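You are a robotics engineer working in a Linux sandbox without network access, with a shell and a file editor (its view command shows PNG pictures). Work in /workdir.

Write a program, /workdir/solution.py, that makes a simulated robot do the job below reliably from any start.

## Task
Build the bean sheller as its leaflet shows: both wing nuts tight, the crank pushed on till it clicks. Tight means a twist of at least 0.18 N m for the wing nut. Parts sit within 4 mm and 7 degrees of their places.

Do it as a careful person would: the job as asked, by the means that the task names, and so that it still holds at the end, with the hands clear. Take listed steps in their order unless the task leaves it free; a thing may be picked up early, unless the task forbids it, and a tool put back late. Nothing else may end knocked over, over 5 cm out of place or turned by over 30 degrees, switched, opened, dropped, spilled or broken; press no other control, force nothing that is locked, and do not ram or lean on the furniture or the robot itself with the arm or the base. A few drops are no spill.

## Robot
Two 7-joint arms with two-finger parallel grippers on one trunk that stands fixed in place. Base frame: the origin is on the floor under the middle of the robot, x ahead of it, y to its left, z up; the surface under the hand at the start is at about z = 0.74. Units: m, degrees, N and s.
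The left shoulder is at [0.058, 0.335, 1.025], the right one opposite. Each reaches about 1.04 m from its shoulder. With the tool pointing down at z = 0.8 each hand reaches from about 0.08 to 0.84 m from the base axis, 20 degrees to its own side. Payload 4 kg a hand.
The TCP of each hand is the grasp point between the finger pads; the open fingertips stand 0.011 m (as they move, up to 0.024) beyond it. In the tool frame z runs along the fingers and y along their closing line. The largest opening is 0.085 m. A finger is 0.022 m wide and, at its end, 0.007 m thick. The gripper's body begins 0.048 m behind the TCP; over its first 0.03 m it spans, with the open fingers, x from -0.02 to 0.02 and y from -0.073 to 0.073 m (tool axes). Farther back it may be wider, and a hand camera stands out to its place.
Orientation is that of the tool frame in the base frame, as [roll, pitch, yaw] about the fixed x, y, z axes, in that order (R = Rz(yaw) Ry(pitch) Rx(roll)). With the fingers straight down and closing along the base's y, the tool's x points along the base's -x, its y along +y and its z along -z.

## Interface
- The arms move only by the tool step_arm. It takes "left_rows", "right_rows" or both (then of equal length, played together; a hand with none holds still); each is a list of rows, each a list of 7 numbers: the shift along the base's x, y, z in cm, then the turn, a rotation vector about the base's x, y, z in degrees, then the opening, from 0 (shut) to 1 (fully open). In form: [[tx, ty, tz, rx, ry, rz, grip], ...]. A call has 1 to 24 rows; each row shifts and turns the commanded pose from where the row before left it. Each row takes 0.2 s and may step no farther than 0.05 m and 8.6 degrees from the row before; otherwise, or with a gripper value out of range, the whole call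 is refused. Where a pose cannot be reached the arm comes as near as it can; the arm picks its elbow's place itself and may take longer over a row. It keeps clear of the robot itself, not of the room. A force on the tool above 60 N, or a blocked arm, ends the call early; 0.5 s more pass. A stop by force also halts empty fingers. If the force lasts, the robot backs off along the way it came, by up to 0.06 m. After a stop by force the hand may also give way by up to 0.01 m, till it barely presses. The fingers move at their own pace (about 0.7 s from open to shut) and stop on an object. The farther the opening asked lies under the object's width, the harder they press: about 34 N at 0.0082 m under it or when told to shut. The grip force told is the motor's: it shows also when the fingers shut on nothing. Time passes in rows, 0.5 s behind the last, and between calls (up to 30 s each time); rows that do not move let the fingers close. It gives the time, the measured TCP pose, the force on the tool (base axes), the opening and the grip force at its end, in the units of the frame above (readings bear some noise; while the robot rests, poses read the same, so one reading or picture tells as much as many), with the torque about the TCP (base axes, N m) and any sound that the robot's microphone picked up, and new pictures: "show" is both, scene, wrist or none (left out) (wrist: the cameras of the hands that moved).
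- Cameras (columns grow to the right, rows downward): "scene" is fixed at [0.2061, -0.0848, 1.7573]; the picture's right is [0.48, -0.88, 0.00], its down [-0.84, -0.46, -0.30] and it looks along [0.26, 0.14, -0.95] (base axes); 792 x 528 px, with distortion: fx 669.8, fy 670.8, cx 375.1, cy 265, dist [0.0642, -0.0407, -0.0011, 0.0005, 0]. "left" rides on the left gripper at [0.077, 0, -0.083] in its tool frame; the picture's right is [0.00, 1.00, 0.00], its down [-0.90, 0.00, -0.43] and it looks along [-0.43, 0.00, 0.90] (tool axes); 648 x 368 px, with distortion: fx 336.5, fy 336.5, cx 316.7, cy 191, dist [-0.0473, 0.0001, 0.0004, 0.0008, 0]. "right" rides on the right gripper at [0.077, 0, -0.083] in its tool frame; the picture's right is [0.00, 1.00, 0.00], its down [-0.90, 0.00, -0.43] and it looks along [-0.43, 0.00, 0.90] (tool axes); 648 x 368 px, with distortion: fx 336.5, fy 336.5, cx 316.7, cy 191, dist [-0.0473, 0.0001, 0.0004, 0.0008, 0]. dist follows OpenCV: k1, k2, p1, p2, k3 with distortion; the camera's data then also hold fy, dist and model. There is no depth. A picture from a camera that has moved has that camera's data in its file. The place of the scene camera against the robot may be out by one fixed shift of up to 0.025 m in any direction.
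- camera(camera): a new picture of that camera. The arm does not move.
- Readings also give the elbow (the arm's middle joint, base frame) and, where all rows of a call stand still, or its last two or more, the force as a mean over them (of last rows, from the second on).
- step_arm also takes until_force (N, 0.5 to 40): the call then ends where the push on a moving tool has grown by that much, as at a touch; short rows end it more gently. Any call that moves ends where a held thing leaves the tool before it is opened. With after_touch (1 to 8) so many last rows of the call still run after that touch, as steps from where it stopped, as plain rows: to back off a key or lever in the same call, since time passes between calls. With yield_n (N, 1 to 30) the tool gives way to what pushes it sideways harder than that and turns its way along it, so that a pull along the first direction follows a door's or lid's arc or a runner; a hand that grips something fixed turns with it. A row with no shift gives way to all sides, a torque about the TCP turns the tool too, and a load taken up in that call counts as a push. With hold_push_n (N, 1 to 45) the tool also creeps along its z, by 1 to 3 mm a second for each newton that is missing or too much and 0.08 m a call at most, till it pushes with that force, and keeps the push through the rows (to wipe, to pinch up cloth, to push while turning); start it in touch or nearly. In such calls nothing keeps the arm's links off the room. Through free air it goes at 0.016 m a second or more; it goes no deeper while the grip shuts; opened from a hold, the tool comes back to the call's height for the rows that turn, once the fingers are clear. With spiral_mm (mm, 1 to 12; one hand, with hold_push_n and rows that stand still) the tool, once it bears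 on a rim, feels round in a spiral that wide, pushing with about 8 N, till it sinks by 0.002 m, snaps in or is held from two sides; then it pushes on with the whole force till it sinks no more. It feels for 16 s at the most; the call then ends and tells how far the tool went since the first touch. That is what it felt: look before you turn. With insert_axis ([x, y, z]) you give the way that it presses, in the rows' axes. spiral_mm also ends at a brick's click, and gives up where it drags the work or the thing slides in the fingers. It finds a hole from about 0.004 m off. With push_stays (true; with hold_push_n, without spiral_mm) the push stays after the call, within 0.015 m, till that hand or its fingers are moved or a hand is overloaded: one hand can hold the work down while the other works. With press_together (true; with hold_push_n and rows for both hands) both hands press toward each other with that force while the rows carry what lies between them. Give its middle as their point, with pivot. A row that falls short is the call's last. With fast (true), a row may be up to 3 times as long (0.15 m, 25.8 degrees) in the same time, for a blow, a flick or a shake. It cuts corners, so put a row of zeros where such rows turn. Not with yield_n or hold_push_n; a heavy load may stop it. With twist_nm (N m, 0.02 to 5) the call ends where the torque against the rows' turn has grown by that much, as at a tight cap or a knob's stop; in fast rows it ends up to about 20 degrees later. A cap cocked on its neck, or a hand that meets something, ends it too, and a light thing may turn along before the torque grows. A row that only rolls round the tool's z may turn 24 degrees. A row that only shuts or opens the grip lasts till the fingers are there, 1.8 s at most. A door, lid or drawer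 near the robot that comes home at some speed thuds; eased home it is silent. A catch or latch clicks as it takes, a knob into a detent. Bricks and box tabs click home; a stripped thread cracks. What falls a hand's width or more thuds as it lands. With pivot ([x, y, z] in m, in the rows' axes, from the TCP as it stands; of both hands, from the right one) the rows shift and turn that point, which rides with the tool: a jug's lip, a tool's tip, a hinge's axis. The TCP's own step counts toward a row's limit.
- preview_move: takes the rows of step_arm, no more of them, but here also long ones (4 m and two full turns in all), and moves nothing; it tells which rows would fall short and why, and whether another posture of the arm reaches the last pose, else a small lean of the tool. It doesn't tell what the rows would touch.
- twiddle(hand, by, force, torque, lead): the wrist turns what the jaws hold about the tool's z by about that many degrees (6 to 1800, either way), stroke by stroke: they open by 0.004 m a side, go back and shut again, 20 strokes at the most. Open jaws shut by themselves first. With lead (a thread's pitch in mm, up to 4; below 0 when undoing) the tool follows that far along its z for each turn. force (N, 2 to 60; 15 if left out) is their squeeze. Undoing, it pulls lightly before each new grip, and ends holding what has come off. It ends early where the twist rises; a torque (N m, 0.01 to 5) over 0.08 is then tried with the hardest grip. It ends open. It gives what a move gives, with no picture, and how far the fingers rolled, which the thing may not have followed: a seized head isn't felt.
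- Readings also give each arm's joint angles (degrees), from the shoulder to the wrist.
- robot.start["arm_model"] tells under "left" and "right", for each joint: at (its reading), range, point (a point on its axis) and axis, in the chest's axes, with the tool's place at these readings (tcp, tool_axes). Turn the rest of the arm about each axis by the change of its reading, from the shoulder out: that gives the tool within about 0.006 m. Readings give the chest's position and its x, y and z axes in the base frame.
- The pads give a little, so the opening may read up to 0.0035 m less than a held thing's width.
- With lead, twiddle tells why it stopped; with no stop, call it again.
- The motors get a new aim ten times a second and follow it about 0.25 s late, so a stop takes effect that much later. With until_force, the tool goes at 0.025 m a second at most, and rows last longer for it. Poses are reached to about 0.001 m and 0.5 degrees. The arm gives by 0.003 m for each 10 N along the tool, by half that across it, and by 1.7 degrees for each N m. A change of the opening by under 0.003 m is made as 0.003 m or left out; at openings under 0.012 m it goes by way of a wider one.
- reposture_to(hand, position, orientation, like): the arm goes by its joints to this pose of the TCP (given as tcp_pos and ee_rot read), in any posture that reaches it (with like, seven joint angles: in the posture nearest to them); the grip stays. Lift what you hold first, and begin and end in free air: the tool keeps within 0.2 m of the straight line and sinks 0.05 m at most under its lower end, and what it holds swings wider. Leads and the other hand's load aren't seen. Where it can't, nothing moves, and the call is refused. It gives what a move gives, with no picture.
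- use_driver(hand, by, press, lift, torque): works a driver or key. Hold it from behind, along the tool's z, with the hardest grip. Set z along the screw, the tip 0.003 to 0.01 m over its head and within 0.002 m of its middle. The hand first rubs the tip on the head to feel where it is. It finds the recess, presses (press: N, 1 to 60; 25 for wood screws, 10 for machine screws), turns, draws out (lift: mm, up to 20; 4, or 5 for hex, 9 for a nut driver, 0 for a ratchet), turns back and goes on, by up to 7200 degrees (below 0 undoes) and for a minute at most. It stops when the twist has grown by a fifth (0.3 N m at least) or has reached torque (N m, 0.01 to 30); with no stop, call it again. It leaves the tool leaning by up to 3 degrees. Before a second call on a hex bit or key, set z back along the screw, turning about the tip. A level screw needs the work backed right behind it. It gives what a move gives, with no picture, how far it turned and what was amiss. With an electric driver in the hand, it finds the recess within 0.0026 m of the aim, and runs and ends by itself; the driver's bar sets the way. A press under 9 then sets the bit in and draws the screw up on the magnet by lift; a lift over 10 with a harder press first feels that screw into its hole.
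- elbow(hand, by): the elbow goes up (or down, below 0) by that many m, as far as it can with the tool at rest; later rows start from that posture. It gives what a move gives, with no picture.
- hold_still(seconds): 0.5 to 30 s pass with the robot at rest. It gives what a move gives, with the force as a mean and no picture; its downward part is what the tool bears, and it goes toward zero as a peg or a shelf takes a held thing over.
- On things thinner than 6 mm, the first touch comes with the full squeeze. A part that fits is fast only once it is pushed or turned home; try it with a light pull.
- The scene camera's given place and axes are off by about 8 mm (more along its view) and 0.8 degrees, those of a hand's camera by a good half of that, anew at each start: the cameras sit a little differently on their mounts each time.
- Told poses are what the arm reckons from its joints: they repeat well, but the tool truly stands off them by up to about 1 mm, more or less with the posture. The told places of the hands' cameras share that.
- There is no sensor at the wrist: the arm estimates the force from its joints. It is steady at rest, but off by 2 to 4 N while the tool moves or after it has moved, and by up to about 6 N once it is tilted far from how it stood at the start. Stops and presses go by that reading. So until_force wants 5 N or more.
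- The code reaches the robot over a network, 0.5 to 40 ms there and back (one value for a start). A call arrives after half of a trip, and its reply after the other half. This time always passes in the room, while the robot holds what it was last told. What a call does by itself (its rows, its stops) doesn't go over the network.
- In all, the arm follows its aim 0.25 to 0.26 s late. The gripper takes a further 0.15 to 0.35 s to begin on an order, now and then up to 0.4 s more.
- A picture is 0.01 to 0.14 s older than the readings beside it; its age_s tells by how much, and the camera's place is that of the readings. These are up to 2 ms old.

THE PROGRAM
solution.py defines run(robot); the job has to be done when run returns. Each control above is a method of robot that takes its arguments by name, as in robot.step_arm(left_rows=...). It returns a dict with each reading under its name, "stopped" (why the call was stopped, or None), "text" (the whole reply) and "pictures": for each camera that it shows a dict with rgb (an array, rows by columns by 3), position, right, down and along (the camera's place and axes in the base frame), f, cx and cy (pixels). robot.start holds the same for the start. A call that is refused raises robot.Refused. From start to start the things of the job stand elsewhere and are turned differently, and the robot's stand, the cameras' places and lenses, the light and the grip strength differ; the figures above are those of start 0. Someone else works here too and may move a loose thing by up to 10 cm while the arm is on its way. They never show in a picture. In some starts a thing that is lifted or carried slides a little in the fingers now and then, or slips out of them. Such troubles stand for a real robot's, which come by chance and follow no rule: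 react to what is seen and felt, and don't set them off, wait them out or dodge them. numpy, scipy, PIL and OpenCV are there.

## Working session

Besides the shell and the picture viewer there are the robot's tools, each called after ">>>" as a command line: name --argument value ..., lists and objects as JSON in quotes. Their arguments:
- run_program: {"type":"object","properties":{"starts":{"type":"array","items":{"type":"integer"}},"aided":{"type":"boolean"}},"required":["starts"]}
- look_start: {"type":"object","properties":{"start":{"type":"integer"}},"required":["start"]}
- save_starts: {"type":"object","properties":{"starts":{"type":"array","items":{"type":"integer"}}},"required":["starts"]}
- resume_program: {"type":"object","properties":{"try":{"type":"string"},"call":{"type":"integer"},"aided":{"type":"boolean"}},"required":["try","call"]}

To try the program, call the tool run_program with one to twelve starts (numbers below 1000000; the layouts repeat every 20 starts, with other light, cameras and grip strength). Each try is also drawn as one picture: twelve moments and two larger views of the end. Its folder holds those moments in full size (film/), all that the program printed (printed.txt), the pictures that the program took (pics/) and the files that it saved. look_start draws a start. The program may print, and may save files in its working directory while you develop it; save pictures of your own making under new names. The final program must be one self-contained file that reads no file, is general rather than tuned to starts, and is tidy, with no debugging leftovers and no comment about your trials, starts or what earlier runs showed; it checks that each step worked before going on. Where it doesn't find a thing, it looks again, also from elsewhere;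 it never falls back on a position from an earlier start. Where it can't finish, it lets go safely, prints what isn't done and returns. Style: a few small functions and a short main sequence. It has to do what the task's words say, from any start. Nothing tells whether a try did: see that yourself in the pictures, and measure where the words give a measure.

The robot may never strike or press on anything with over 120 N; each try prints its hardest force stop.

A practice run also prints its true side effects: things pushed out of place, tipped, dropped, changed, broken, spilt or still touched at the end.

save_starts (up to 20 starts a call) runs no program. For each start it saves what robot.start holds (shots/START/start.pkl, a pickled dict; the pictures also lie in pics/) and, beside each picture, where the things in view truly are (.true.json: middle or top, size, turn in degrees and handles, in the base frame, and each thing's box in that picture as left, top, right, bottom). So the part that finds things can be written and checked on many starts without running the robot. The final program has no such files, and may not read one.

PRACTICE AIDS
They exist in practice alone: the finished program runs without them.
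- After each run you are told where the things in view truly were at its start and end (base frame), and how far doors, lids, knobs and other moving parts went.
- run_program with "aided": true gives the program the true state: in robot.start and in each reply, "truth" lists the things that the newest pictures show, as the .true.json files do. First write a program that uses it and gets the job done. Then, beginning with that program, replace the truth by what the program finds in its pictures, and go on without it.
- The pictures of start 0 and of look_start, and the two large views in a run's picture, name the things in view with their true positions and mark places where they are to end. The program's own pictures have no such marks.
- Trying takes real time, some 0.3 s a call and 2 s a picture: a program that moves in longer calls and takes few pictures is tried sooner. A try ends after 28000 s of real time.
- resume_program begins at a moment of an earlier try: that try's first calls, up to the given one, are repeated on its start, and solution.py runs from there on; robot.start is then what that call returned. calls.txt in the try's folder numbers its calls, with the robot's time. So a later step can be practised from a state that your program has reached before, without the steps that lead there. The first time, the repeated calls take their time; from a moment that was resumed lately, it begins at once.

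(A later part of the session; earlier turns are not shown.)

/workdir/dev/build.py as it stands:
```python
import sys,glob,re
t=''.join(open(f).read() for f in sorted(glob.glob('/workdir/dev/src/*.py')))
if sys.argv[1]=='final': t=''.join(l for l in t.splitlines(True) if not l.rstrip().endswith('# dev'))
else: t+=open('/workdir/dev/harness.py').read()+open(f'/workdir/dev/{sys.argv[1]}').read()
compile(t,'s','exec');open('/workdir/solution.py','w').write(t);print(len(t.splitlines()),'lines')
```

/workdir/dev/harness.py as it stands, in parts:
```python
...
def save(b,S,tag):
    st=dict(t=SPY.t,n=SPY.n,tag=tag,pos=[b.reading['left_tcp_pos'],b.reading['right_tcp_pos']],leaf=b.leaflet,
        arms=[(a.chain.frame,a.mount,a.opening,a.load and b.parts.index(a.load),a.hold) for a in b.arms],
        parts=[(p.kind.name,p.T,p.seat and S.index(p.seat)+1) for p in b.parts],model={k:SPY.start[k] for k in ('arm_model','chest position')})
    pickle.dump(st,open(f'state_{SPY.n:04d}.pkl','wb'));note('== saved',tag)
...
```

>>> resume_program --try "027_start72" --call 1540 --aided true

```text
start 72: the program crashed; ended at 4566 s after 0 calls; force stops 0; side effects: none; picture: runs/029_start72/film.png
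truly, at the start (base frame, m): side frame middle [0.573, 0.28, 0.811], turned -90.0 degrees; brass bearing middle [0.554, -0.224, 0.76], turned 31.0 degrees; white bearing middle [0.648, -0.163, 0.755], turned 106.0 degrees; black bearing middle [0.544, -0.055, 0.764], turned 98.0 degrees; red buffer middle [0.641, -0.215, 0.748], turned -165.0 degrees; side frame middle [0.573, 0.34, 0.811], turned -90.0 degrees; brass bearing middle [0.599, -0.259, 0.76], turned 12.0 degrees; white bearing middle [0.518, -0.173, 0.767], turned -76.0 degrees; black bearing middle [0.57, -0.152, 0.764], turned 91.0 degrees; red buffer middle [0.596, -0.092, 0.76], turned -151.0 degrees; black roller middle [0.477, 0.397, 0.772], turned 0.0 degrees; white roller middle [0.407, 0.386, 0.772], turned 0.0 degrees; feed chute middle [0.65, 0.449, 0.774], turned -117.0 degrees; gear guard middle [0.73, 0.305, 0.756], turned 93.0 degrees; top plate middle [0.333, 0.385, 0.765], turned -90.0 degrees; pod pan middle [0.324, 0.144, 0.765], turned 83.0 degrees
truly, at the end (base frame, m): side frame middle [0.504, 0.028, 0.825], turned -89.0 degrees; brass bearing middle [0.499, 0.197, 0.784], turned 90.0 degrees; white bearing middle [0.648, -0.162, 0.755], turned 106.0 degrees; black bearing middle [0.503, 0.153, 0.852], turned -90.0 degrees; red buffer middle [0.643, -0.193, 0.748], turned 112.0 degrees; side frame middle [0.503, 0.152, 0.825], turned 90.0 degrees; brass bearing middle [0.503, 0.029, 0.815], turned 91.0 degrees; white bearing middle [0.503, -0.068, 0.767], turned -69.0 degrees; black bearing middle [0.579, -0.137, 0.764], turned 101.0 degrees; red buffer middle [0.603, -0.063, 0.76], turned -37.0 degrees; black roller middle [0.503, 0.105, 0.815], turned -151.0 degrees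; white roller middle [0.504, 0.09, 0.846], turned 0.0 degrees; feed chute middle [0.634, 0.406, 0.768], turned -166.0 degrees; gear guard middle [0.73, 0.305, 0.756], turned 93.0 degrees; top plate middle [0.504, 0.091, 0.888], turned 90.0 degrees; pod pan middle [0.346, 0.137, 0.765], turned 84.0 degrees
Traceback (most recent call last):
  File "solution.py", line 2076, in run
    b,S=begin(robot)
        ~~~~~^^^^^^^
  File "solution.py", line 2056, in begin
    if robot.t>0: b=robot.bench=restore(robot,S)
                                ~~~~~~~^^^^^^^^^
  File "solution.py", line 2046, in restore
    else: raise Exception('no state')
          ^^^^^^^^^^^^^^^^^^^^^^^^^^^
Exception: no state
```

```bash
cd /workdir/dev; sed -i "s/^DROP=.*/DROP=dict(p=1.0,kinds=('side frame','black roller','white roller','wing nut','gear guard','crank'),stop=99)/" e12.py; python3 build.py e12.py
```

```text
2084 lines
```

>>> run_program --starts '[74,77]' --aided true

```text
start 74: the program ran to its end; ended at 5678 s after 2156 calls; force stops 0; side effects: none; picture: runs/030_start74/film.png
truly, at the start (base frame, m): side frame middle [0.523, 0.13, 0.811], turned -90.0 degrees; brass bearing middle [0.54, -0.277, 0.76], turned -143.0 degrees; white bearing middle [0.6, -0.403, 0.754], turned -72.0 degrees; black bearing middle [0.538, -0.365, 0.764], turned -90.0 degrees; red buffer middle [0.6, -0.312, 0.748], turned -21.0 degrees; side frame middle [0.523, 0.19, 0.811], turned -90.0 degrees; brass bearing middle [0.597, -0.346, 0.752], turned -85.0 degrees; white bearing middle [0.468, -0.227, 0.767], turned -2.0 degrees; black bearing middle [0.492, -0.356, 0.764], turned 28.0 degrees; red buffer middle [0.476, -0.313, 0.76], turned -11.0 degrees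; black roller middle [0.427, 0.247, 0.772], turned 0.0 degrees; white roller middle [0.357, 0.236, 0.772], turned 0.0 degrees; feed chute middle [0.526, 0.335, 0.786], turned -90.0 degrees; gear guard middle [0.662, 0.323, 0.753], turned -109.0 degrees; top plate middle [0.283, 0.235, 0.765], turned -90.0 degrees; pod pan middle [0.286, -0.045, 0.765], turned -90.0 degrees
truly, at the end (base frame, m): side frame middle [0.453, -0.123, 0.825], turned 90.0 degrees; brass bearing middle [0.454, 0.003, 0.814], turned 90.0 degrees; white bearing middle [0.454, -0.124, 0.837], turned -90.0 degrees; side frame middle [0.454, 0.002, 0.825], turned -91.0 degrees; brass bearing middle [0.454, -0.124, 0.814], turned 90.0 degrees; white bearing middle [0.454, 0.002, 0.837], turned -90.0 degrees; black bearing middle [0.454, -0.123, 0.865], turned -90.0 degrees; black roller middle [0.454, -0.047, 0.822], turned 0.0 degrees; white roller middle [0.455, -0.059, 0.853], turned 0.0 degrees; feed chute middle [0.406, -0.06, 0.8], turned -90.0 degrees; gear guard middle [0.454, 0.04, 0.821], turned -90.0 degrees; top plate middle [0.455, -0.061, 0.888], turned 90.0 degrees; pod pan middle [0.52, -0.062, 0.779], turned 90.0 degrees; wing nut middle [0.474, 0.001, 0.902], turned -34.0 degrees; wing nut middle [0.434, -0.123, 0.902], turned -36.0 degrees; sheller crank middle [0.453, -0.176, 0.828], turned 179.0 degrees
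DONE
cpu 916.10108271 sim 5678.0 calls 2156

start 77: the program ran to its end; ended at 4106 s after 1632 calls; force stops 0; side effects: none; picture: runs/030_start77/film.png
truly, at the start (base frame, m): side frame middle [0.523, 0.23, 0.811], turned -90.0 degrees; brass bearing middle [0.49, -0.225, 0.76], turned 1.0 degrees; white bearing middle [0.484, -0.33, 0.767], turned 46.0 degrees; black bearing middle [0.547, -0.219, 0.764], turned 138.0 degrees; red buffer middle [0.55, -0.27, 0.76], turned -27.0 degrees; side frame middle [0.523, 0.29, 0.811], turned -90.0 degrees; brass bearing middle [0.599, -0.202, 0.748], turned -39.0 degrees; white bearing middle [0.481, -0.092, 0.767], turned 31.0 degrees; black bearing middle [0.631, -0.313, 0.752], turned -144.0 degrees; red buffer middle [0.474, -0.279, 0.76], turned 105.0 degrees; black roller middle [0.428, 0.347, 0.772], turned 0.0 degrees; white roller middle [0.358, 0.336, 0.772], turned 0.0 degrees; feed chute middle [0.553, 0.41, 0.786], turned 88.0 degrees; gear guard middle [0.621, 0.329, 0.795], turned -12.0 degrees; top plate middle [0.283, 0.335, 0.765], turned -90.0 degrees; pod pan middle [0.3, 0.113, 0.765], turned -49.0 degrees
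truly, at the end (base frame, m): side frame middle [0.454, -0.024, 0.825], turned 90.0 degrees; brass bearing middle [0.455, 0.102, 0.814], turned 90.0 degrees; white bearing middle [0.454, 0.101, 0.837], turned 90.0 degrees; black bearing middle [0.454, -0.024, 0.865], turned -90.0 degrees; red buffer middle [0.454, 0.101, 0.875], turned -1.0 degrees; side frame middle [0.455, 0.102, 0.825], turned -90.0 degrees; brass bearing middle [0.454, -0.023, 0.814], turned -90.0 degrees; white bearing middle [0.454, -0.024, 0.837], turned 90.0 degrees; black bearing middle [0.454, 0.101, 0.865], turned 90.0 degrees; red buffer middle [0.454, -0.024, 0.876], turned -136.0 degrees; black roller middle [0.454, 0.052, 0.822], turned 0.0 degrees; white roller middle [0.454, 0.039, 0.853], turned 0.0 degrees; feed chute middle [0.406, 0.039, 0.8], turned -90.0 degrees; gear guard middle [0.454, 0.14, 0.821], turned -90.0 degrees; top plate middle [0.455, 0.038, 0.888], turned -90.0 degrees; pod pan middle [0.521, 0.038, 0.779], turned -90.0 degrees
DONE
cpu 579.756043064 sim 4105.7 calls 1632
```

```bash
cd /workdir/runs; for r in 030_start74 030_start77; do echo $r; grep "SNAG\|INJECT\|== saved\|move \|gone" $r/log.txt | cut -c1-190; done
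```

```text
030_start74
[40 178s] == saved survey
[49 231s] move side frame left 1.4 [  70.41  249.83   95.61 -127.22 -127.2    -0.09] [   0.     62.    110.04  127.28 -127.28    0.  ] True side frame 60
[62 265s] INJECT side frame at [ 70. 249.  53.] v [0. 0. 5.]
[64 268s] SNAG the side frame has left the fingers
[83 383s] move side frame left 1.6 [  70.13  249.97   95.52 -128.53 -125.95    0.04] [  -0.     62.    110.04 -127.28 -127.28   -0.  ] True side frame 60
[115 451s] == saved 0 side frame
[115 451s] move side frame left 2.3 [  70.16  189.88   95.22 -127.3  -127.13    0.05] [   0.    -62.    110.04  127.28 -127.28    0.  ] True side frame 60
[128 466s] INJECT side frame at [ 70. 190.  60.] v [-2. -6.  5.]
[130 469s] SNAG the side frame has left the fingers
[152 609s] move side frame right 15.0 [  70.35  106.92   30.1   128.48 -125.45   -1.  ] [ -67.07 -315.34   30.74  179.25    0.9    -0.25] False side frame 60
[180 701s] move side frame right 16.2 [ -31.3  -314.14    9.13  173.45    1.57  -46.72] [ -0.   -77.28 103.62 -90.73 -90.73 -52.38] True side frame 60
[215 788s] == saved 1 side frame
[223 833s] move brass bearing right 6.8 [  86.73 -217.27   14.48   79.92  161.19    0.59] [ -0.    62.    95.91 180.     0.     0.  ] True brass bearing 24
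[258 893s] == saved 2 brass bearing
[258 893s] move brass bearing right 2.8 [ 146.32 -283.83   11.58  166.49   44.61  -29.36] None False brass bearing 31.21
[271 940s] SNAG the brass bearing is not between the fingers
[287 991s] gone brass bearing
[291 1020s] move brass bearing right 26.3 [ 198.65 -319.48   -0.36   80.07  113.98  -32.53] [ -55.   -268.62   13.52 -100.84 -100.84  -41.77] False brass bearing 16
[319 1115s] move brass bearing right 9.0 [ -52.58 -257.03   15.58 -179.99    0.48   -0.57] [-158.65  136.34   15.37 -166.17  -68.81   -0.52] False brass bearing 24
[346 1209s] move brass bearing left 14.1 [-147.74  146.79   13.41  141.21   57.97  -58.02] [-13.37 -62.    63.37 166.3    0.    68.88] True brass bearing 24
[387 1286s] == saved 3 brass bearing
[392 1309s] move black roller left 0.7 [ -25.57  300.58   15.13 -127.15  127.35    0.07] [   0.      6.     65.95  127.28 -127.28    0.  ] True black roller 30
[405 1330s] INJECT black roller at [-25. 296.  69.] v [  1. -11.   7.]
[407 1332s] SNAG the black roller has left the fingers
[423 1405s] gone wing nut
[427 1438s] move black roller left 1.2 [-24.06 282.43  18.55 125.62 126.27  -2.88] [  0.     6.    65.95 127.28 127.28  -0.  ] True black roller 30
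[463 1498s] == saved 4 black roller
[475 1553s] move white bearing right 2.2 [  14.55 -166.92   23.54  125.18 -129.22    0.43] [   0.     62.     99.41   -0.   -180.     -0.  ] True white bearing 24
[512 1647s] == saved 5 white bearing
[512 1647s] move white bearing right 12.1 [ 136.86 -346.81    1.33 -167.26  -26.94  -44.73] [-173.34  135.     11.7     0.    120.     -0.  ] False white bearing 24
[536 1715s] SNAG it found no way there; nothing moved
[550 1761s] move white bearing right 13.3 [ -24.87 -194.29    9.39  -90.69  -90.84  -52.7 ] [  9.45 -62.    99.37 173.87   0.   -46.59] True white bearing 24
[591 1839s] == saved 6 white bearing
[596 1856s] move white roller left 1.9 [ -95.21  300.78   14.95 -127.34  127.19    0.03] [   0.      6.     96.95  127.28 -127.28    0.  ] True white roller 30
[609 1876s] INJECT white roller at [-95. 296.  57.] v [ 1. -5.  2.]
[611 1879s] SNAG the white roller has left the fingers
[628 1954s] gone wing nut
[632 2000s] move white roller left 2.2 [ -94.66  294.12   14.41 -127.11 -127.3    -0.16] [  0.     6.    96.95 127.28 127.28  -0.  ] True white roller 30
[667 2058s] == saved 7 white roller
[677 2108s] move black bearing right 4.8 [  84.61 -305.15   16.97  179.93   -0.16   -0.31] [   0.     62.    125.91   -0.   -180.     -0.  ] True black bearing 24
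[711 2168s] == saved 8 black bearing
[711 2168s] move black bearing right 4.9 [  38.83 -296.16   13.46  -92.62 -153.96    0.02] [ -0.   -62.   122.41 180.     0.     0.  ] True black bearing 24
[747 2222s] == saved 9 black bearing
[757 2267s] move red buffer right 6.4 [  22.43 -252.82   21.32 -173.85  -46.58   -0.44] [   0.     62.    141.27    0.   -180.      0.  ] True red buffer 16
[797 2329s] == saved 10 red buffer
[797 2329s] move red buffer right 6.6 [ 146.32 -252.08    9.17 -179.96   -0.     -1.09] [   0.    -62.    141.27    0.   -180.      0.  ] True red buffer 16
[836 2400s] == saved 11 red buffer
[842 2425s] move pod pan left 5.5 [-191.98   14.81   18.83 -126.41 -126.42    1.13] [  91.5     0.     33.25  127.28 -127.28    0.  ] True pod pan 3
[881 2507s] == saved 12 pod pan
[886 2524s] move feed chute left 0.9 [ 69.18 395.09  53.42 179.98  -0.01   0.07] [-51.9    0.    67.97 180.     0.     0.  ] True feed chute 56
[925 2608s] == saved 13 feed chute
[929 2623s] move top plate left 5.9 [-169.82  292.28   10.63 -119.36 -119.25  -15.46] [   0.      2.84  134.6   119.27 -119.27   15.7 ] True top plate 56
[959 2692s] == saved 14 top plate
[996 2784s] move wing nut right 17.8 [-156.17  -96.86   11.24 -166.76  -67.76   -0.  ] [-166.12    1.86   11.18   26.45  178.05    0.  ] False wing nut 35.3
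[1010 2820s] INJECT wing nut at [-168. -108.   53.] v [1. 6. 3.]
[1012 2823s] SNAG the wing nut has left the fingers
[1033 2924s] move wing nut right 16.7 [-150.88  -64.78   11.24  109.4  -142.94   -0.  ] [-166.12    1.88   11.26 -178.     26.78   -0.  ] False wing nut 35.3
[1060 3005s] move wing nut right 12.6 [-174.17    3.94    9.93   19.83  133.8    -8.21] [-176.07    4.93   10.84  158.63  -23.79   66.04] False wing nut 35.3
[1070 3035s] SNAG it found no way there; nothing moved
[1089 3105s] move wing nut right 12.6 [-174.33    3.61    9.93  159.02  -23.18   65.87] [-175.85   94.87   10.89   20.06  133.71   -8.32] False wing nut 35.3
[1094 3124s] SNAG it found no way there; nothing moved
[1114 3186s] move wing nut left 13.4 [-174.51    3.62    9.93   19.46  133.85   -8.06] [-174.5    82.31   10.92 -152.56  -37.95  -63.12] False wing nut 35.3
[1135 3233s] SNAG it found no way there; nothing moved
[1149 3261s] move wing nut left 13.4 [-173.64    3.36    9.93   18.3   133.98   -7.58] [-155.2    16.07   10.85   83.56 -112.15   34.77] False wing nut 35.3
[1165 3288s] SNAG it found no way there; nothing moved
[1195 3383s] move wing nut left 13.6 [-173.39    3.58    9.93  160.17  -20.12   66.35] [-174.45   82.31   10.93  -32.88  131.77   13.59] False wing nut 35.3
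[1218 3436s] SNAG it found no way there; nothing moved
[1232 3460s] move wing nut left 13.8 [-174.17    4.14    9.93  159.31  -22.42   65.99] [-155.09   16.22   10.83  116.91   86.73  -48.72] False wing nut 35.3
[1249 3495s] SNAG it found no way there; nothing moved
[1262 3519s] move wing nut left 14.8 [-174.74    4.2     9.93   19.96  133.79   -8.27] [-176.22    4.93   10.85  158.72  -23.59   66.05] False wing nut 35.3
[1278 3548s] SNAG it found no way there; nothing moved
[1307 3641s] move wing nut left 15.7 [-174.88    4.56    9.93   19.93  133.79   -8.25] [-155.24  105.69   10.92   83.43 -112.48   34.52] False wing nut 35.3
[1323 3686s] SNAG the wing nut is not between the fingers
[1341 3741s] gone wing nut
[1350 3773s] move wing nut right 1.7 [-146.99  -11.66   15.96   18.15 -178.7     0.  ] [  20.     62.    161.91  127.28 -127.28    0.  ] True wing nut 35.3
[1507 4054s] == saved 15 wing nut
[1507 4054s] move wing nut right 28.3 [ -69.95 -418.95    3.75 -128.17  124.21  -10.31] [-156.67    1.8    15.82 -147.18  -91.47   -0.64] False wing nut 19
[1519 4083s] SNAG the wing nut is not between the fingers
[1539 4158s] move wing nut right 27.3 [ -64.95 -418.02    4.41  119.16  129.31   -3.79] [-158.31    2.29   15.76  -94.38  149.12    5.14] False wing nut 19
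[1549 4199s] SNAG the wing nut is not between the fingers
[1565 4245s] gone wing nut
[1569 4263s] move wing nut right 6.4 [ -57.53 -401.66   14.03   81.04 -140.36   14.29] None False wing nut 13.57
[1579 4290s] SNAG the wing nut is not between the fingers
[1597 4350s] gone wing nut
[1601 4367s] move wing nut right 5.2 [ -45.94 -430.04   -0.45  127.28 -127.28   -0.  ] None False wing nut 30.8
[1614 4403s] INJECT wing nut at [ -57. -430.   55.] v [-0.  2.  5.]
[1616 4406s] SNAG the wing nut has left the fingers
[1637 4480s] move wing nut right 22.8 [ -82.01 -433.15   -0.76  109.36 -142.97   -0.  ] [-163.48  -86.45   12.13  150.31  -62.19   42.03] False wing nut 35.3
[1662 4548s] move wing nut right 11.4 [-149.92 -103.83    9.93  -51.85 -126.64  -21.48] [-175.7     4.76   10.91   19.82  133.83   -8.21] False wing nut 35.3
[1694 4631s] move wing nut right 1.7 [-159.28   -0.39   15.97  179.83    0.29    0.04] [ -20.    -62.    161.91  127.28 -127.28    0.  ] True wing nut 35.3
[1857 4924s] == saved 16 wing nut
[1864 4950s] move gear guard left 15.7 [ 249.41  395.81    2.22   28.67 -177.16    0.17] [-160.     42.6    14.53 -127.28  127.28    0.  ] False gear guard 44
[1877 4996s] INJECT gear guard at [156. 365.  72.] v [ -9. -12.   1.]
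[1879 4999s] SNAG the gear guard has left the fingers
[1899 5098s] move gear guard left 21.1 [ 243.81  412.04   19.65   52.49 -172.01   -0.17] [-126.34  168.66   31.97  -68.88  166.3    -0.  ] False gear guard 26
[1923 5168s] move gear guard left 13.6 [-121.36  173.57   28.56   52.56 -126.21   21.68] [-144.96   15.04   96.26  140.78   58.31  -58.31] False gear guard 26
[1948 5240s] move gear guard left 0.5 [-160.99    0.7    92.18 -165.93   69.65   -0.22] [   0.    102.    106.23  127.28 -127.28    0.  ] True gear guard 44
[1982 5305s] == saved 17 gear guard
[1987 5324s] move crank left 14.2 [-152.13 -203.94   18.3  -176.47    0.21  -33.85] [-158.76   12.27   18.04   60.94 -147.13   11.85] False crank 6
[2004 5370s] INJECT crank at [-120. -185.   54.] v [-1.  2.  7.]
[2006 5373s] SNAG the crank has left the fingers
[2071 5497s] move crank left 14.6 [-151.33 -200.6    17.59 -178.04   -1.9   -22.8 ] [-152.8     8.28   17.03  119.27 -119.27   15.7 ] False crank 6
[2097 5570s] move crank right 11.8 [-153.03    9.38   18.38  116.29 -114.73   22.33] [  -0.22 -100.7   125.82  172.59   -0.    -51.12] True crank 6
[2153 5672s] == saved 18 crank
030_start77
[40 178s] == saved survey
[49 232s] move side frame left 1.1 [  69.6   190.02   96.18  127.23 -127.22   -0.1 ] [   0.     62.    110.04  127.28 -127.28    0.  ] True side frame 60
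[62 258s] INJECT side frame at [ 70. 191.  63.] v [-2. -3.  6.]
[64 260s] SNAG the side frame has left the fingers
[86 391s] move side frame left 1.5 [  69.49  249.97   96.14 -127.29 -127.18    0.04] [  -0.     62.    110.04 -127.28 -127.28   -0.  ] True side frame 60
[119 456s] == saved 0 side frame
[119 456s] move side frame left 21.9 [ 65.35 128.41  22.58 130.17 123.67   4.83] [-161.91  -74.97   23.74  123.04 -127.12   -0.55] False side frame 60
[132 481s] INJECT side frame at [ 70. 182.  19.] v [0. 0. 5.]
[134 484s] SNAG the side frame has left the fingers
[157 624s] move side frame left 22.3 [  64.58  115.38   28.89 -122.05  130.32   -2.65] [-161.08  -61.59   33.31 -127.94 -124.2     2.27] False side frame 60
[170 657s] SNAG the side frame has left the fingers
[193 788s] move side frame left 20.1 [  63.19   86.06   34.97  116.54 -122.87   16.27] [-160.1   -36.     35.23 -120.04 -117.93  -14.32] False side frame 60
[219 868s] move side frame right 21.3 [-159.84  -21.21    9.22  111.39  109.81  -30.07] [ -0.   -77.28 103.62 -90.73 -90.73 -52.38] True side frame 60
[260 972s] == saved 1 side frame
[270 1020s] move brass bearing right 7.0 [  37.25 -260.31   16.42  126.87  127.39    0.21] [  -4.5    62.     73.41   -0.   -180.     -0.  ] True brass bearing 24
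[305 1087s] == saved 2 brass bearing
[305 1087s] move brass bearing right 15.8 [ 150.1  -237.17    4.6    70.4  -150.28    9.88] [   5.54  -62.     76.68   -0.   -165.     -0.  ] True brass bearing 24
[312 1116s] SNAG stopped in row 13 (right hand): the force on the tool changed by as much as was asked; the commanded pose now lies on the row's line, as far along as the tool got
[329 1200s] gone wing nut
[336 1235s] move brass bearing right 18.1 [ 149.28 -237.9    10.16  162.63   76.47   -0.13] [  4.5  -62.    76.41 180.     0.     0.  ] True brass bearing 24
[374 1307s] == saved 3 brass bearing
[379 1326s] move black roller left 0.6 [ -25.88  300.58   15.1   127.28 -127.26    0.02] [   0.      6.     65.95  127.28 -127.28    0.  ] True black roller 30
[392 1346s] INJECT black roller at [-26. 297.  67.] v [  1. -12.   7.]
[394 1349s] SNAG the black roller has left the fingers
[414 1421s] move black roller left 1.2 [-25.26 287.54  18.72 125.25 125.87  -3.69] [  0.     6.    65.95 127.28 127.28  -0.  ] True black roller 30
[450 1480s] == saved 4 black roller
[462 1533s] move white bearing right 1.7 [  31.1  -369.66   23.82  -68.04 -166.64   -0.72] [   0.     62.     99.41   -0.   -180.     -0.  ] True white bearing 24
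[498 1586s] == saved 5 white bearing
[498 1586s] move white bearing left 2.6 [  27.92 -131.97   29.17  156.    -89.76   -0.01] [ -0.   -62.    98.41 180.     0.     0.  ] True white bearing 24
[539 1659s] == saved 6 white bearing
[544 1681s] move white roller left 2.6 [ -95.8   300.35   15.61  127.18 -127.28    0.11] [   0.      6.     96.95  127.28 -127.28    0.  ] True white roller 30
[557 1702s] INJECT white roller at [-96. 296.  43.] v [ 0. -0.  4.]
[559 1705s] SNAG the white roller has left the fingers
[580 1776s] move white roller left 3.2 [ -94.9   299.07   15.12 -127.23 -127.31   -0.02] [  0.     6.    96.95 127.28 127.28  -0.  ] True white roller 30
[615 1831s] == saved 7 white roller
[624 1882s] move black bearing right 4.6 [ 178.33 -352.49    1.94  -81.32 -160.43    0.26] [ -0.    62.   125.41 180.     0.     0.  ] True black bearing 24
[658 1940s] == saved 8 black bearing
[658 1940s] move black bearing right 5.0 [  94.36 -258.53   13.63   72.63 -164.29   -0.16] [ -0.   -62.   122.41 180.     0.     0.  ] True black bearing 24
[692 1997s] == saved 9 black bearing
[700 2039s] move red buffer right 6.5 [  97.19 -309.68   21.3    46.51  173.59   -0.01] [   0.     62.    141.27    0.   -180.      0.  ] True red buffer 16
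[737 2089s] == saved 10 red buffer
[737 2089s] move red buffer right 6.8 [  21.06 -318.75   21.48 -155.86  -89.98   -0.05] [   0.    -62.    141.27    0.   -180.      0.  ] True red buffer 16
[778 2157s] == saved 11 red buffer
[785 2178s] move pod pan left 5.7 [-134.57   89.76   18.82 -163.63   73.57    0.63] [  91.5     0.     33.25  127.28 -127.28    0.  ] True pod pan 3
[822 2243s] == saved 12 pod pan
[826 2259s] move feed chute left 0.6 [103.79 370.09  53.44 179.95  -3.45   0.48] [-51.9    0.    67.97   0.   180.     0.  ] True feed chute 56
[859 2332s] == saved 13 feed chute
[864 2350s] move top plate left 9.7 [-170.43  301.69   12.45  110.36 -110.39   29.37] [   0.      7.24  136.53  110.4  -110.4    29.58] True top plate 56
[895 2404s] == saved 14 top plate
[907 2456s] move wing nut right 12.7 [ -10.67 -268.22    9.93  154.41   34.02  -63.96] [-175.85    4.8    10.89  158.83  -23.53   65.89] False wing nut 35.3
[922 2486s] INJECT wing nut at [ -34. -279.   63.] v [-5. 12.  0.]
[924 2489s] SNAG the wing nut has left the fingers
[945 2598s] move wing nut right 2.2 [ -40.46 -252.19   16.63   79.04 -161.17    0.83] [  20.     62.    161.91  127.28 -127.28    0.  ] True wing nut 35.3
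[1108 2880s] == saved 15 wing nut
[1108 2880s] move wing nut left 17.4 [ -88.18 -144.48   11.24  179.98   -2.46    0.  ] [-166.13   -1.85   10.82  -26.29  178.07   -0.  ] False wing nut 35.3
[1126 2924s] INJECT wing nut at [-105. -145.   21.] v [-3. 10.  7.]
[1128 2927s] SNAG the wing nut has left the fingers
[1152 3044s] move wing nut left 11.8 [-139.58 -135.65    9.93 -164.01   -8.5   -67.94] [-173.71   -7.3    10.97  -32.94  131.91   13.56] False wing nut 35.3
[1170 3086s] SNAG it found no way there; nothing moved
[1197 3175s] move wing nut left 11.7 [-138.43 -134.67    9.93   -6.57  134.87    2.72] [-175.09   -8.07   10.87 -152.3   -38.19  -63.28] False wing nut 35.3
[1218 3224s] SNAG it found no way there; nothing moved
[1233 3254s] move wing nut left 14.6 [-163.69   73.79    9.93  -83.66  112.3    34.65] [-155.27   15.95   10.85   83.66 -112.09   34.81] False wing nut 35.3
[1263 3314s] move wing nut right 1.7 [-160.1    -0.22   15.82 -125.1  -129.2    -0.05] [ -20.    -62.    161.91  127.28 -127.28    0.  ] True wing nut 35.3
[1425 3609s] == saved 16 wing nut
[1431 3623s] move gear guard left 1.3 [166.39 289.28  79.98 178.83 -19.82   0.04] [   0.    102.    106.23  127.28 -127.28    0.  ] True gear guard 44
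[1444 3656s] INJECT gear guard at [163. 290.  54.] v [-12. -13.   7.]
[1446 3658s] SNAG the gear guard has left the fingers
[1465 3707s] move gear guard left 14.5 [139.13 127.41  27.15 -79.04 126.05  44.54] [-144.96   15.04   96.26   52.38 -126.46   21.7 ] False gear guard 26
[1495 3781s] move gear guard left 1.0 [-154.97    5.38   92.35   69.38  165.94   -0.11] [  0.   102.   106.23 127.28 127.28  -0.  ] True gear guard 44
[1534 3854s] == saved 17 gear guard
[1539 3872s] move crank right 12.8 [-144.65 -203.86   17.97 -179.97    0.24    0.42] [ -33.11 -100.7    84.75 -166.3     0.    -68.88] True crank 6
[1552 3904s] INJECT crank at [-120. -186.   73.] v [0. 0. 3.]
[1554 3907s] SNAG the crank has left the fingers
[1574 4011s] move crank right 13.8 [-145.22 -203.46   18.37   -4.04 -179.49   -0.08] [ -33.11 -100.7    84.75    0.    135.      0.  ] True crank 6
[1628 4096s] == saved 18 crank
```

View /workdir/runs/030_start74/film.png

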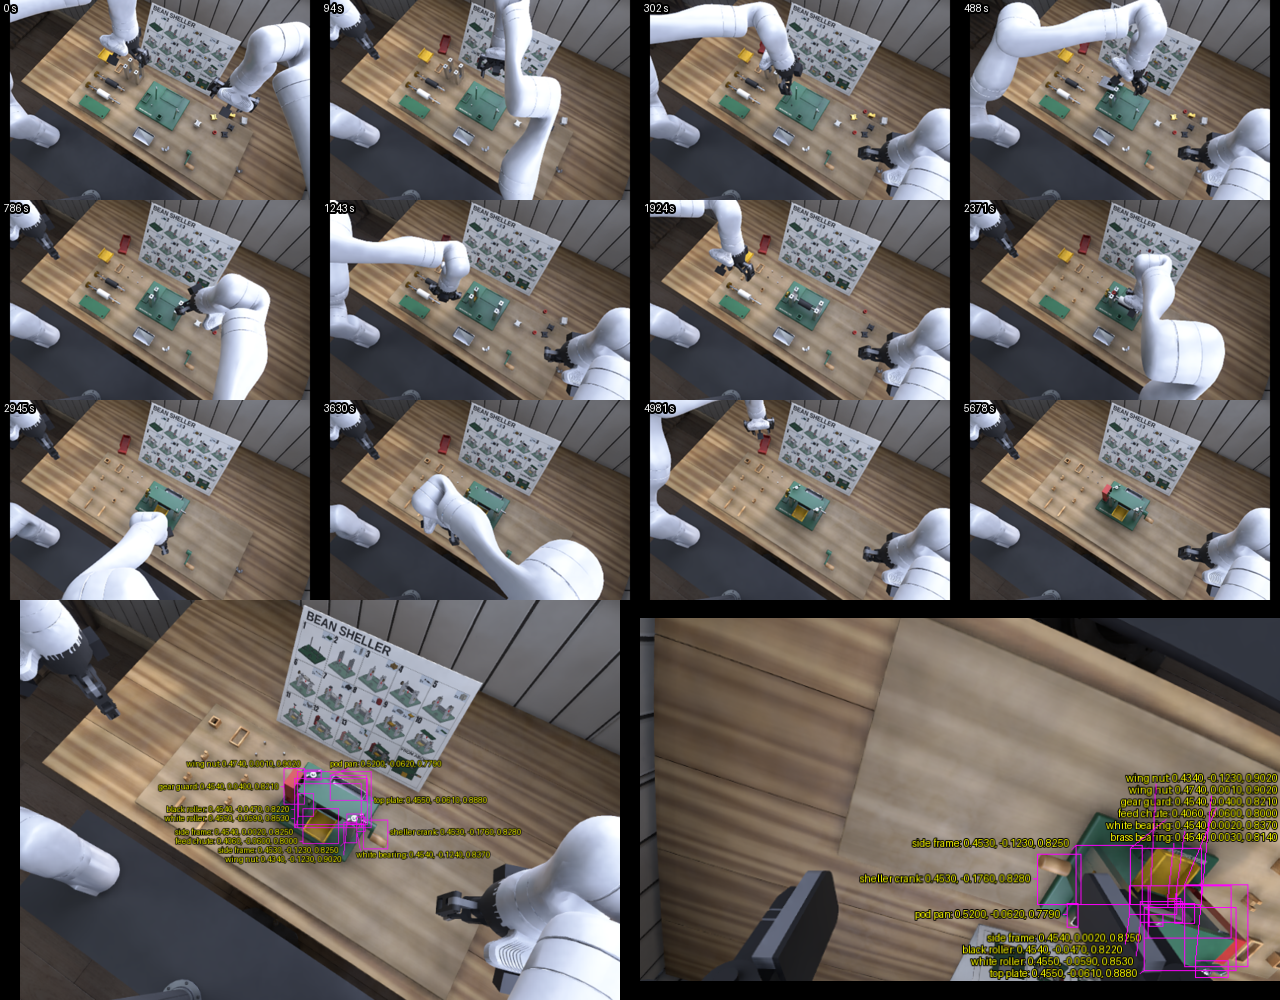

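```bash
cd /workdir/runs; for r in 030_start74 030_start77; do python3 - $r <<'E'
import sys,re
r=sys.argv[1];L=[l for l in open(r+'/texts.txt') if l[0].isdigit()];n=[int(l.split()[0]) for l in L]
for i in range(1,len(L)):
    if n[i]-n[i-1]>1:
        print(r,'refused',n[i]-1)
        for l in L[max(0,i-4):i+1]: print('    ',l.split()[0],l.split()[1],l.split()[2],re.findall(r'\[0\.[^\]]*\]',l)[:1])
E
done
```

```text
030_start74 refused 532
     528 step_arm right ['[0.4946, -0.4379, 0.9659]']
     529 reposture_to right ['[0.418, -0.2672, 0.9028]']
     530 reposture_to right ['[0.3555, -0.2054, 0.8872]']
     531 reposture_to right ['[0.3537, -0.1152, 0.9148]']
     533 reposture_to right ['[0.3538, -0.1155, 0.9146]']
030_start74 refused 1068
     1064 reposture_to left ['[0.5917, -0.0634, 1.1729]']
     1065 reposture_to left ['[0.5136, 0.0942, 1.1236]']
     1066 reposture_to left ['[0.3295, 0.3707, 1.0805]']
     1067 reposture_to right ['[0.362, -0.2177, 1.0084]']
     1069 reposture_to right ['[0.362, -0.2179, 1.0085]']
030_start74 refused 1092
     1088 reposture_to right ['[0.2952, -0.0617, 0.8486]']
     1089 camera right []
     1090 step_arm right ['[0.2952, -0.0618, 0.8485]']
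     1091 reposture_to right ['[0.2619, 0.0023, 1.037]']
     1093 reposture_to right ['[0.2619, 0.0023, 1.0369]']
030_start74 refused 1134
     1130 step_arm left ['[0.2775, -0.0559, 0.777]']
     1131 step_arm left ['[0.2778, -0.0559, 0.802]']
     1132 camera left []
     1133 step_arm left ['[0.2768, -0.0555, 0.8271]']
     1135 reposture_to left ['[0.2767, -0.057, 0.8276]']
030_start74 refused 1164
     1160 step_arm left ['[0.2782, -0.0561, 0.7774]']
     1161 step_arm left ['[0.2779, -0.0564, 0.8019]']
     1162 camera left []
     1163 step_arm left ['[0.2782, -0.0561, 0.882]']
     1165 reposture_to left ['[0.2782, -0.056, 0.8816]']
030_start74 refused 1168
     1163 step_arm left ['[0.2782, -0.0561, 0.882]']
     1165 reposture_to left ['[0.2782, -0.056, 0.8816]']
     1166 camera left []
     1167 step_arm left ['[0.2786, -0.0566, 0.9072]']
     1169 reposture_to left ['[0.2786, -0.0566, 0.907]']
030_start74 refused 1217
     1213 step_arm left ['[0.2796, -0.057, 0.7774]']
     1214 step_arm left ['[0.2795, -0.056, 0.8022]']
     1215 camera left []
     1216 step_arm left ['[0.279, -0.0564, 0.827]']
     1218 reposture_to left ['[0.2802, -0.0558, 0.8267]']
030_start74 refused 1248
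     1244 step_arm left ['[0.2782, -0.0555, 0.7769]']
     1245 step_arm left ['[0.2785, -0.0554, 0.8018]']
     1246 camera left []
     1247 step_arm left ['[0.2785, -0.0558, 0.8818]']
     1249 reposture_to left ['[0.2785, -0.0557, 0.8819]']
030_start74 refused 1277
     1273 step_arm left ['[0.2782, -0.0555, 0.7768]']
     1274 step_arm left ['[0.2779, -0.0559, 0.8025]']
     1275 camera left []
     1276 step_arm left ['[0.2775, -0.0561, 0.8273]']
     1278 reposture_to left ['[0.2783, -0.0556, 0.8271]']
030_start74 refused 1281
     1276 step_arm left ['[0.2775, -0.0561, 0.8273]']
     1278 reposture_to left ['[0.2783, -0.0556, 0.8271]']
     1279 camera left []
     1280 step_arm left ['[0.2783, -0.0553, 0.8523]']
     1282 reposture_to left ['[0.2788, -0.056, 0.8529]']
030_start77 refused 1169
     1165 step_arm left ['[0.3128, -0.0959, 0.7771]']
     1166 step_arm left ['[0.3126, -0.0958, 0.8022]']
     1167 camera left []
     1168 step_arm left ['[0.3128, -0.0957, 0.8269]']
     1170 reposture_to left ['[0.3127, -0.0956, 0.8268]']
030_start77 refused 1173
     1168 step_arm left ['[0.3128, -0.0957, 0.8269]']
     1170 reposture_to left ['[0.3127, -0.0956, 0.8268]']
     1171 camera left []
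     1172 step_arm left ['[0.313, -0.0947, 0.8514]']
     1174 reposture_to left ['[0.313, -0.0947, 0.8511]']
030_start77 refused 1217
     1213 step_arm left ['[0.3145, -0.0945, 0.7774]']
     1214 step_arm left ['[0.3145, -0.0945, 0.8023]']
     1215 camera left []
     1216 step_arm left ['[0.315, -0.0939, 0.827]']
     1218 reposture_to left ['[0.3149, -0.0938, 0.8269]']
```

```bash
cd /workdir/runs; python3 -c "
from PIL import Image
import glob
fs=[sorted(glob.glob(r+'/film/*.png'))[0] for r in ['030_start74','030_start77','027_start72','025_start41','025_start45','025_start49','025_start51','025_start52','024_start36']]
W=Image.new('RGB',(1920,1200))
for i,f in enumerate(fs): W.paste(Image.open(f).resize((640,400)),(640*(i%3),400*(i//3)))
W.save('/workdir/pics/a.png')"
```

```text
(no output)
```

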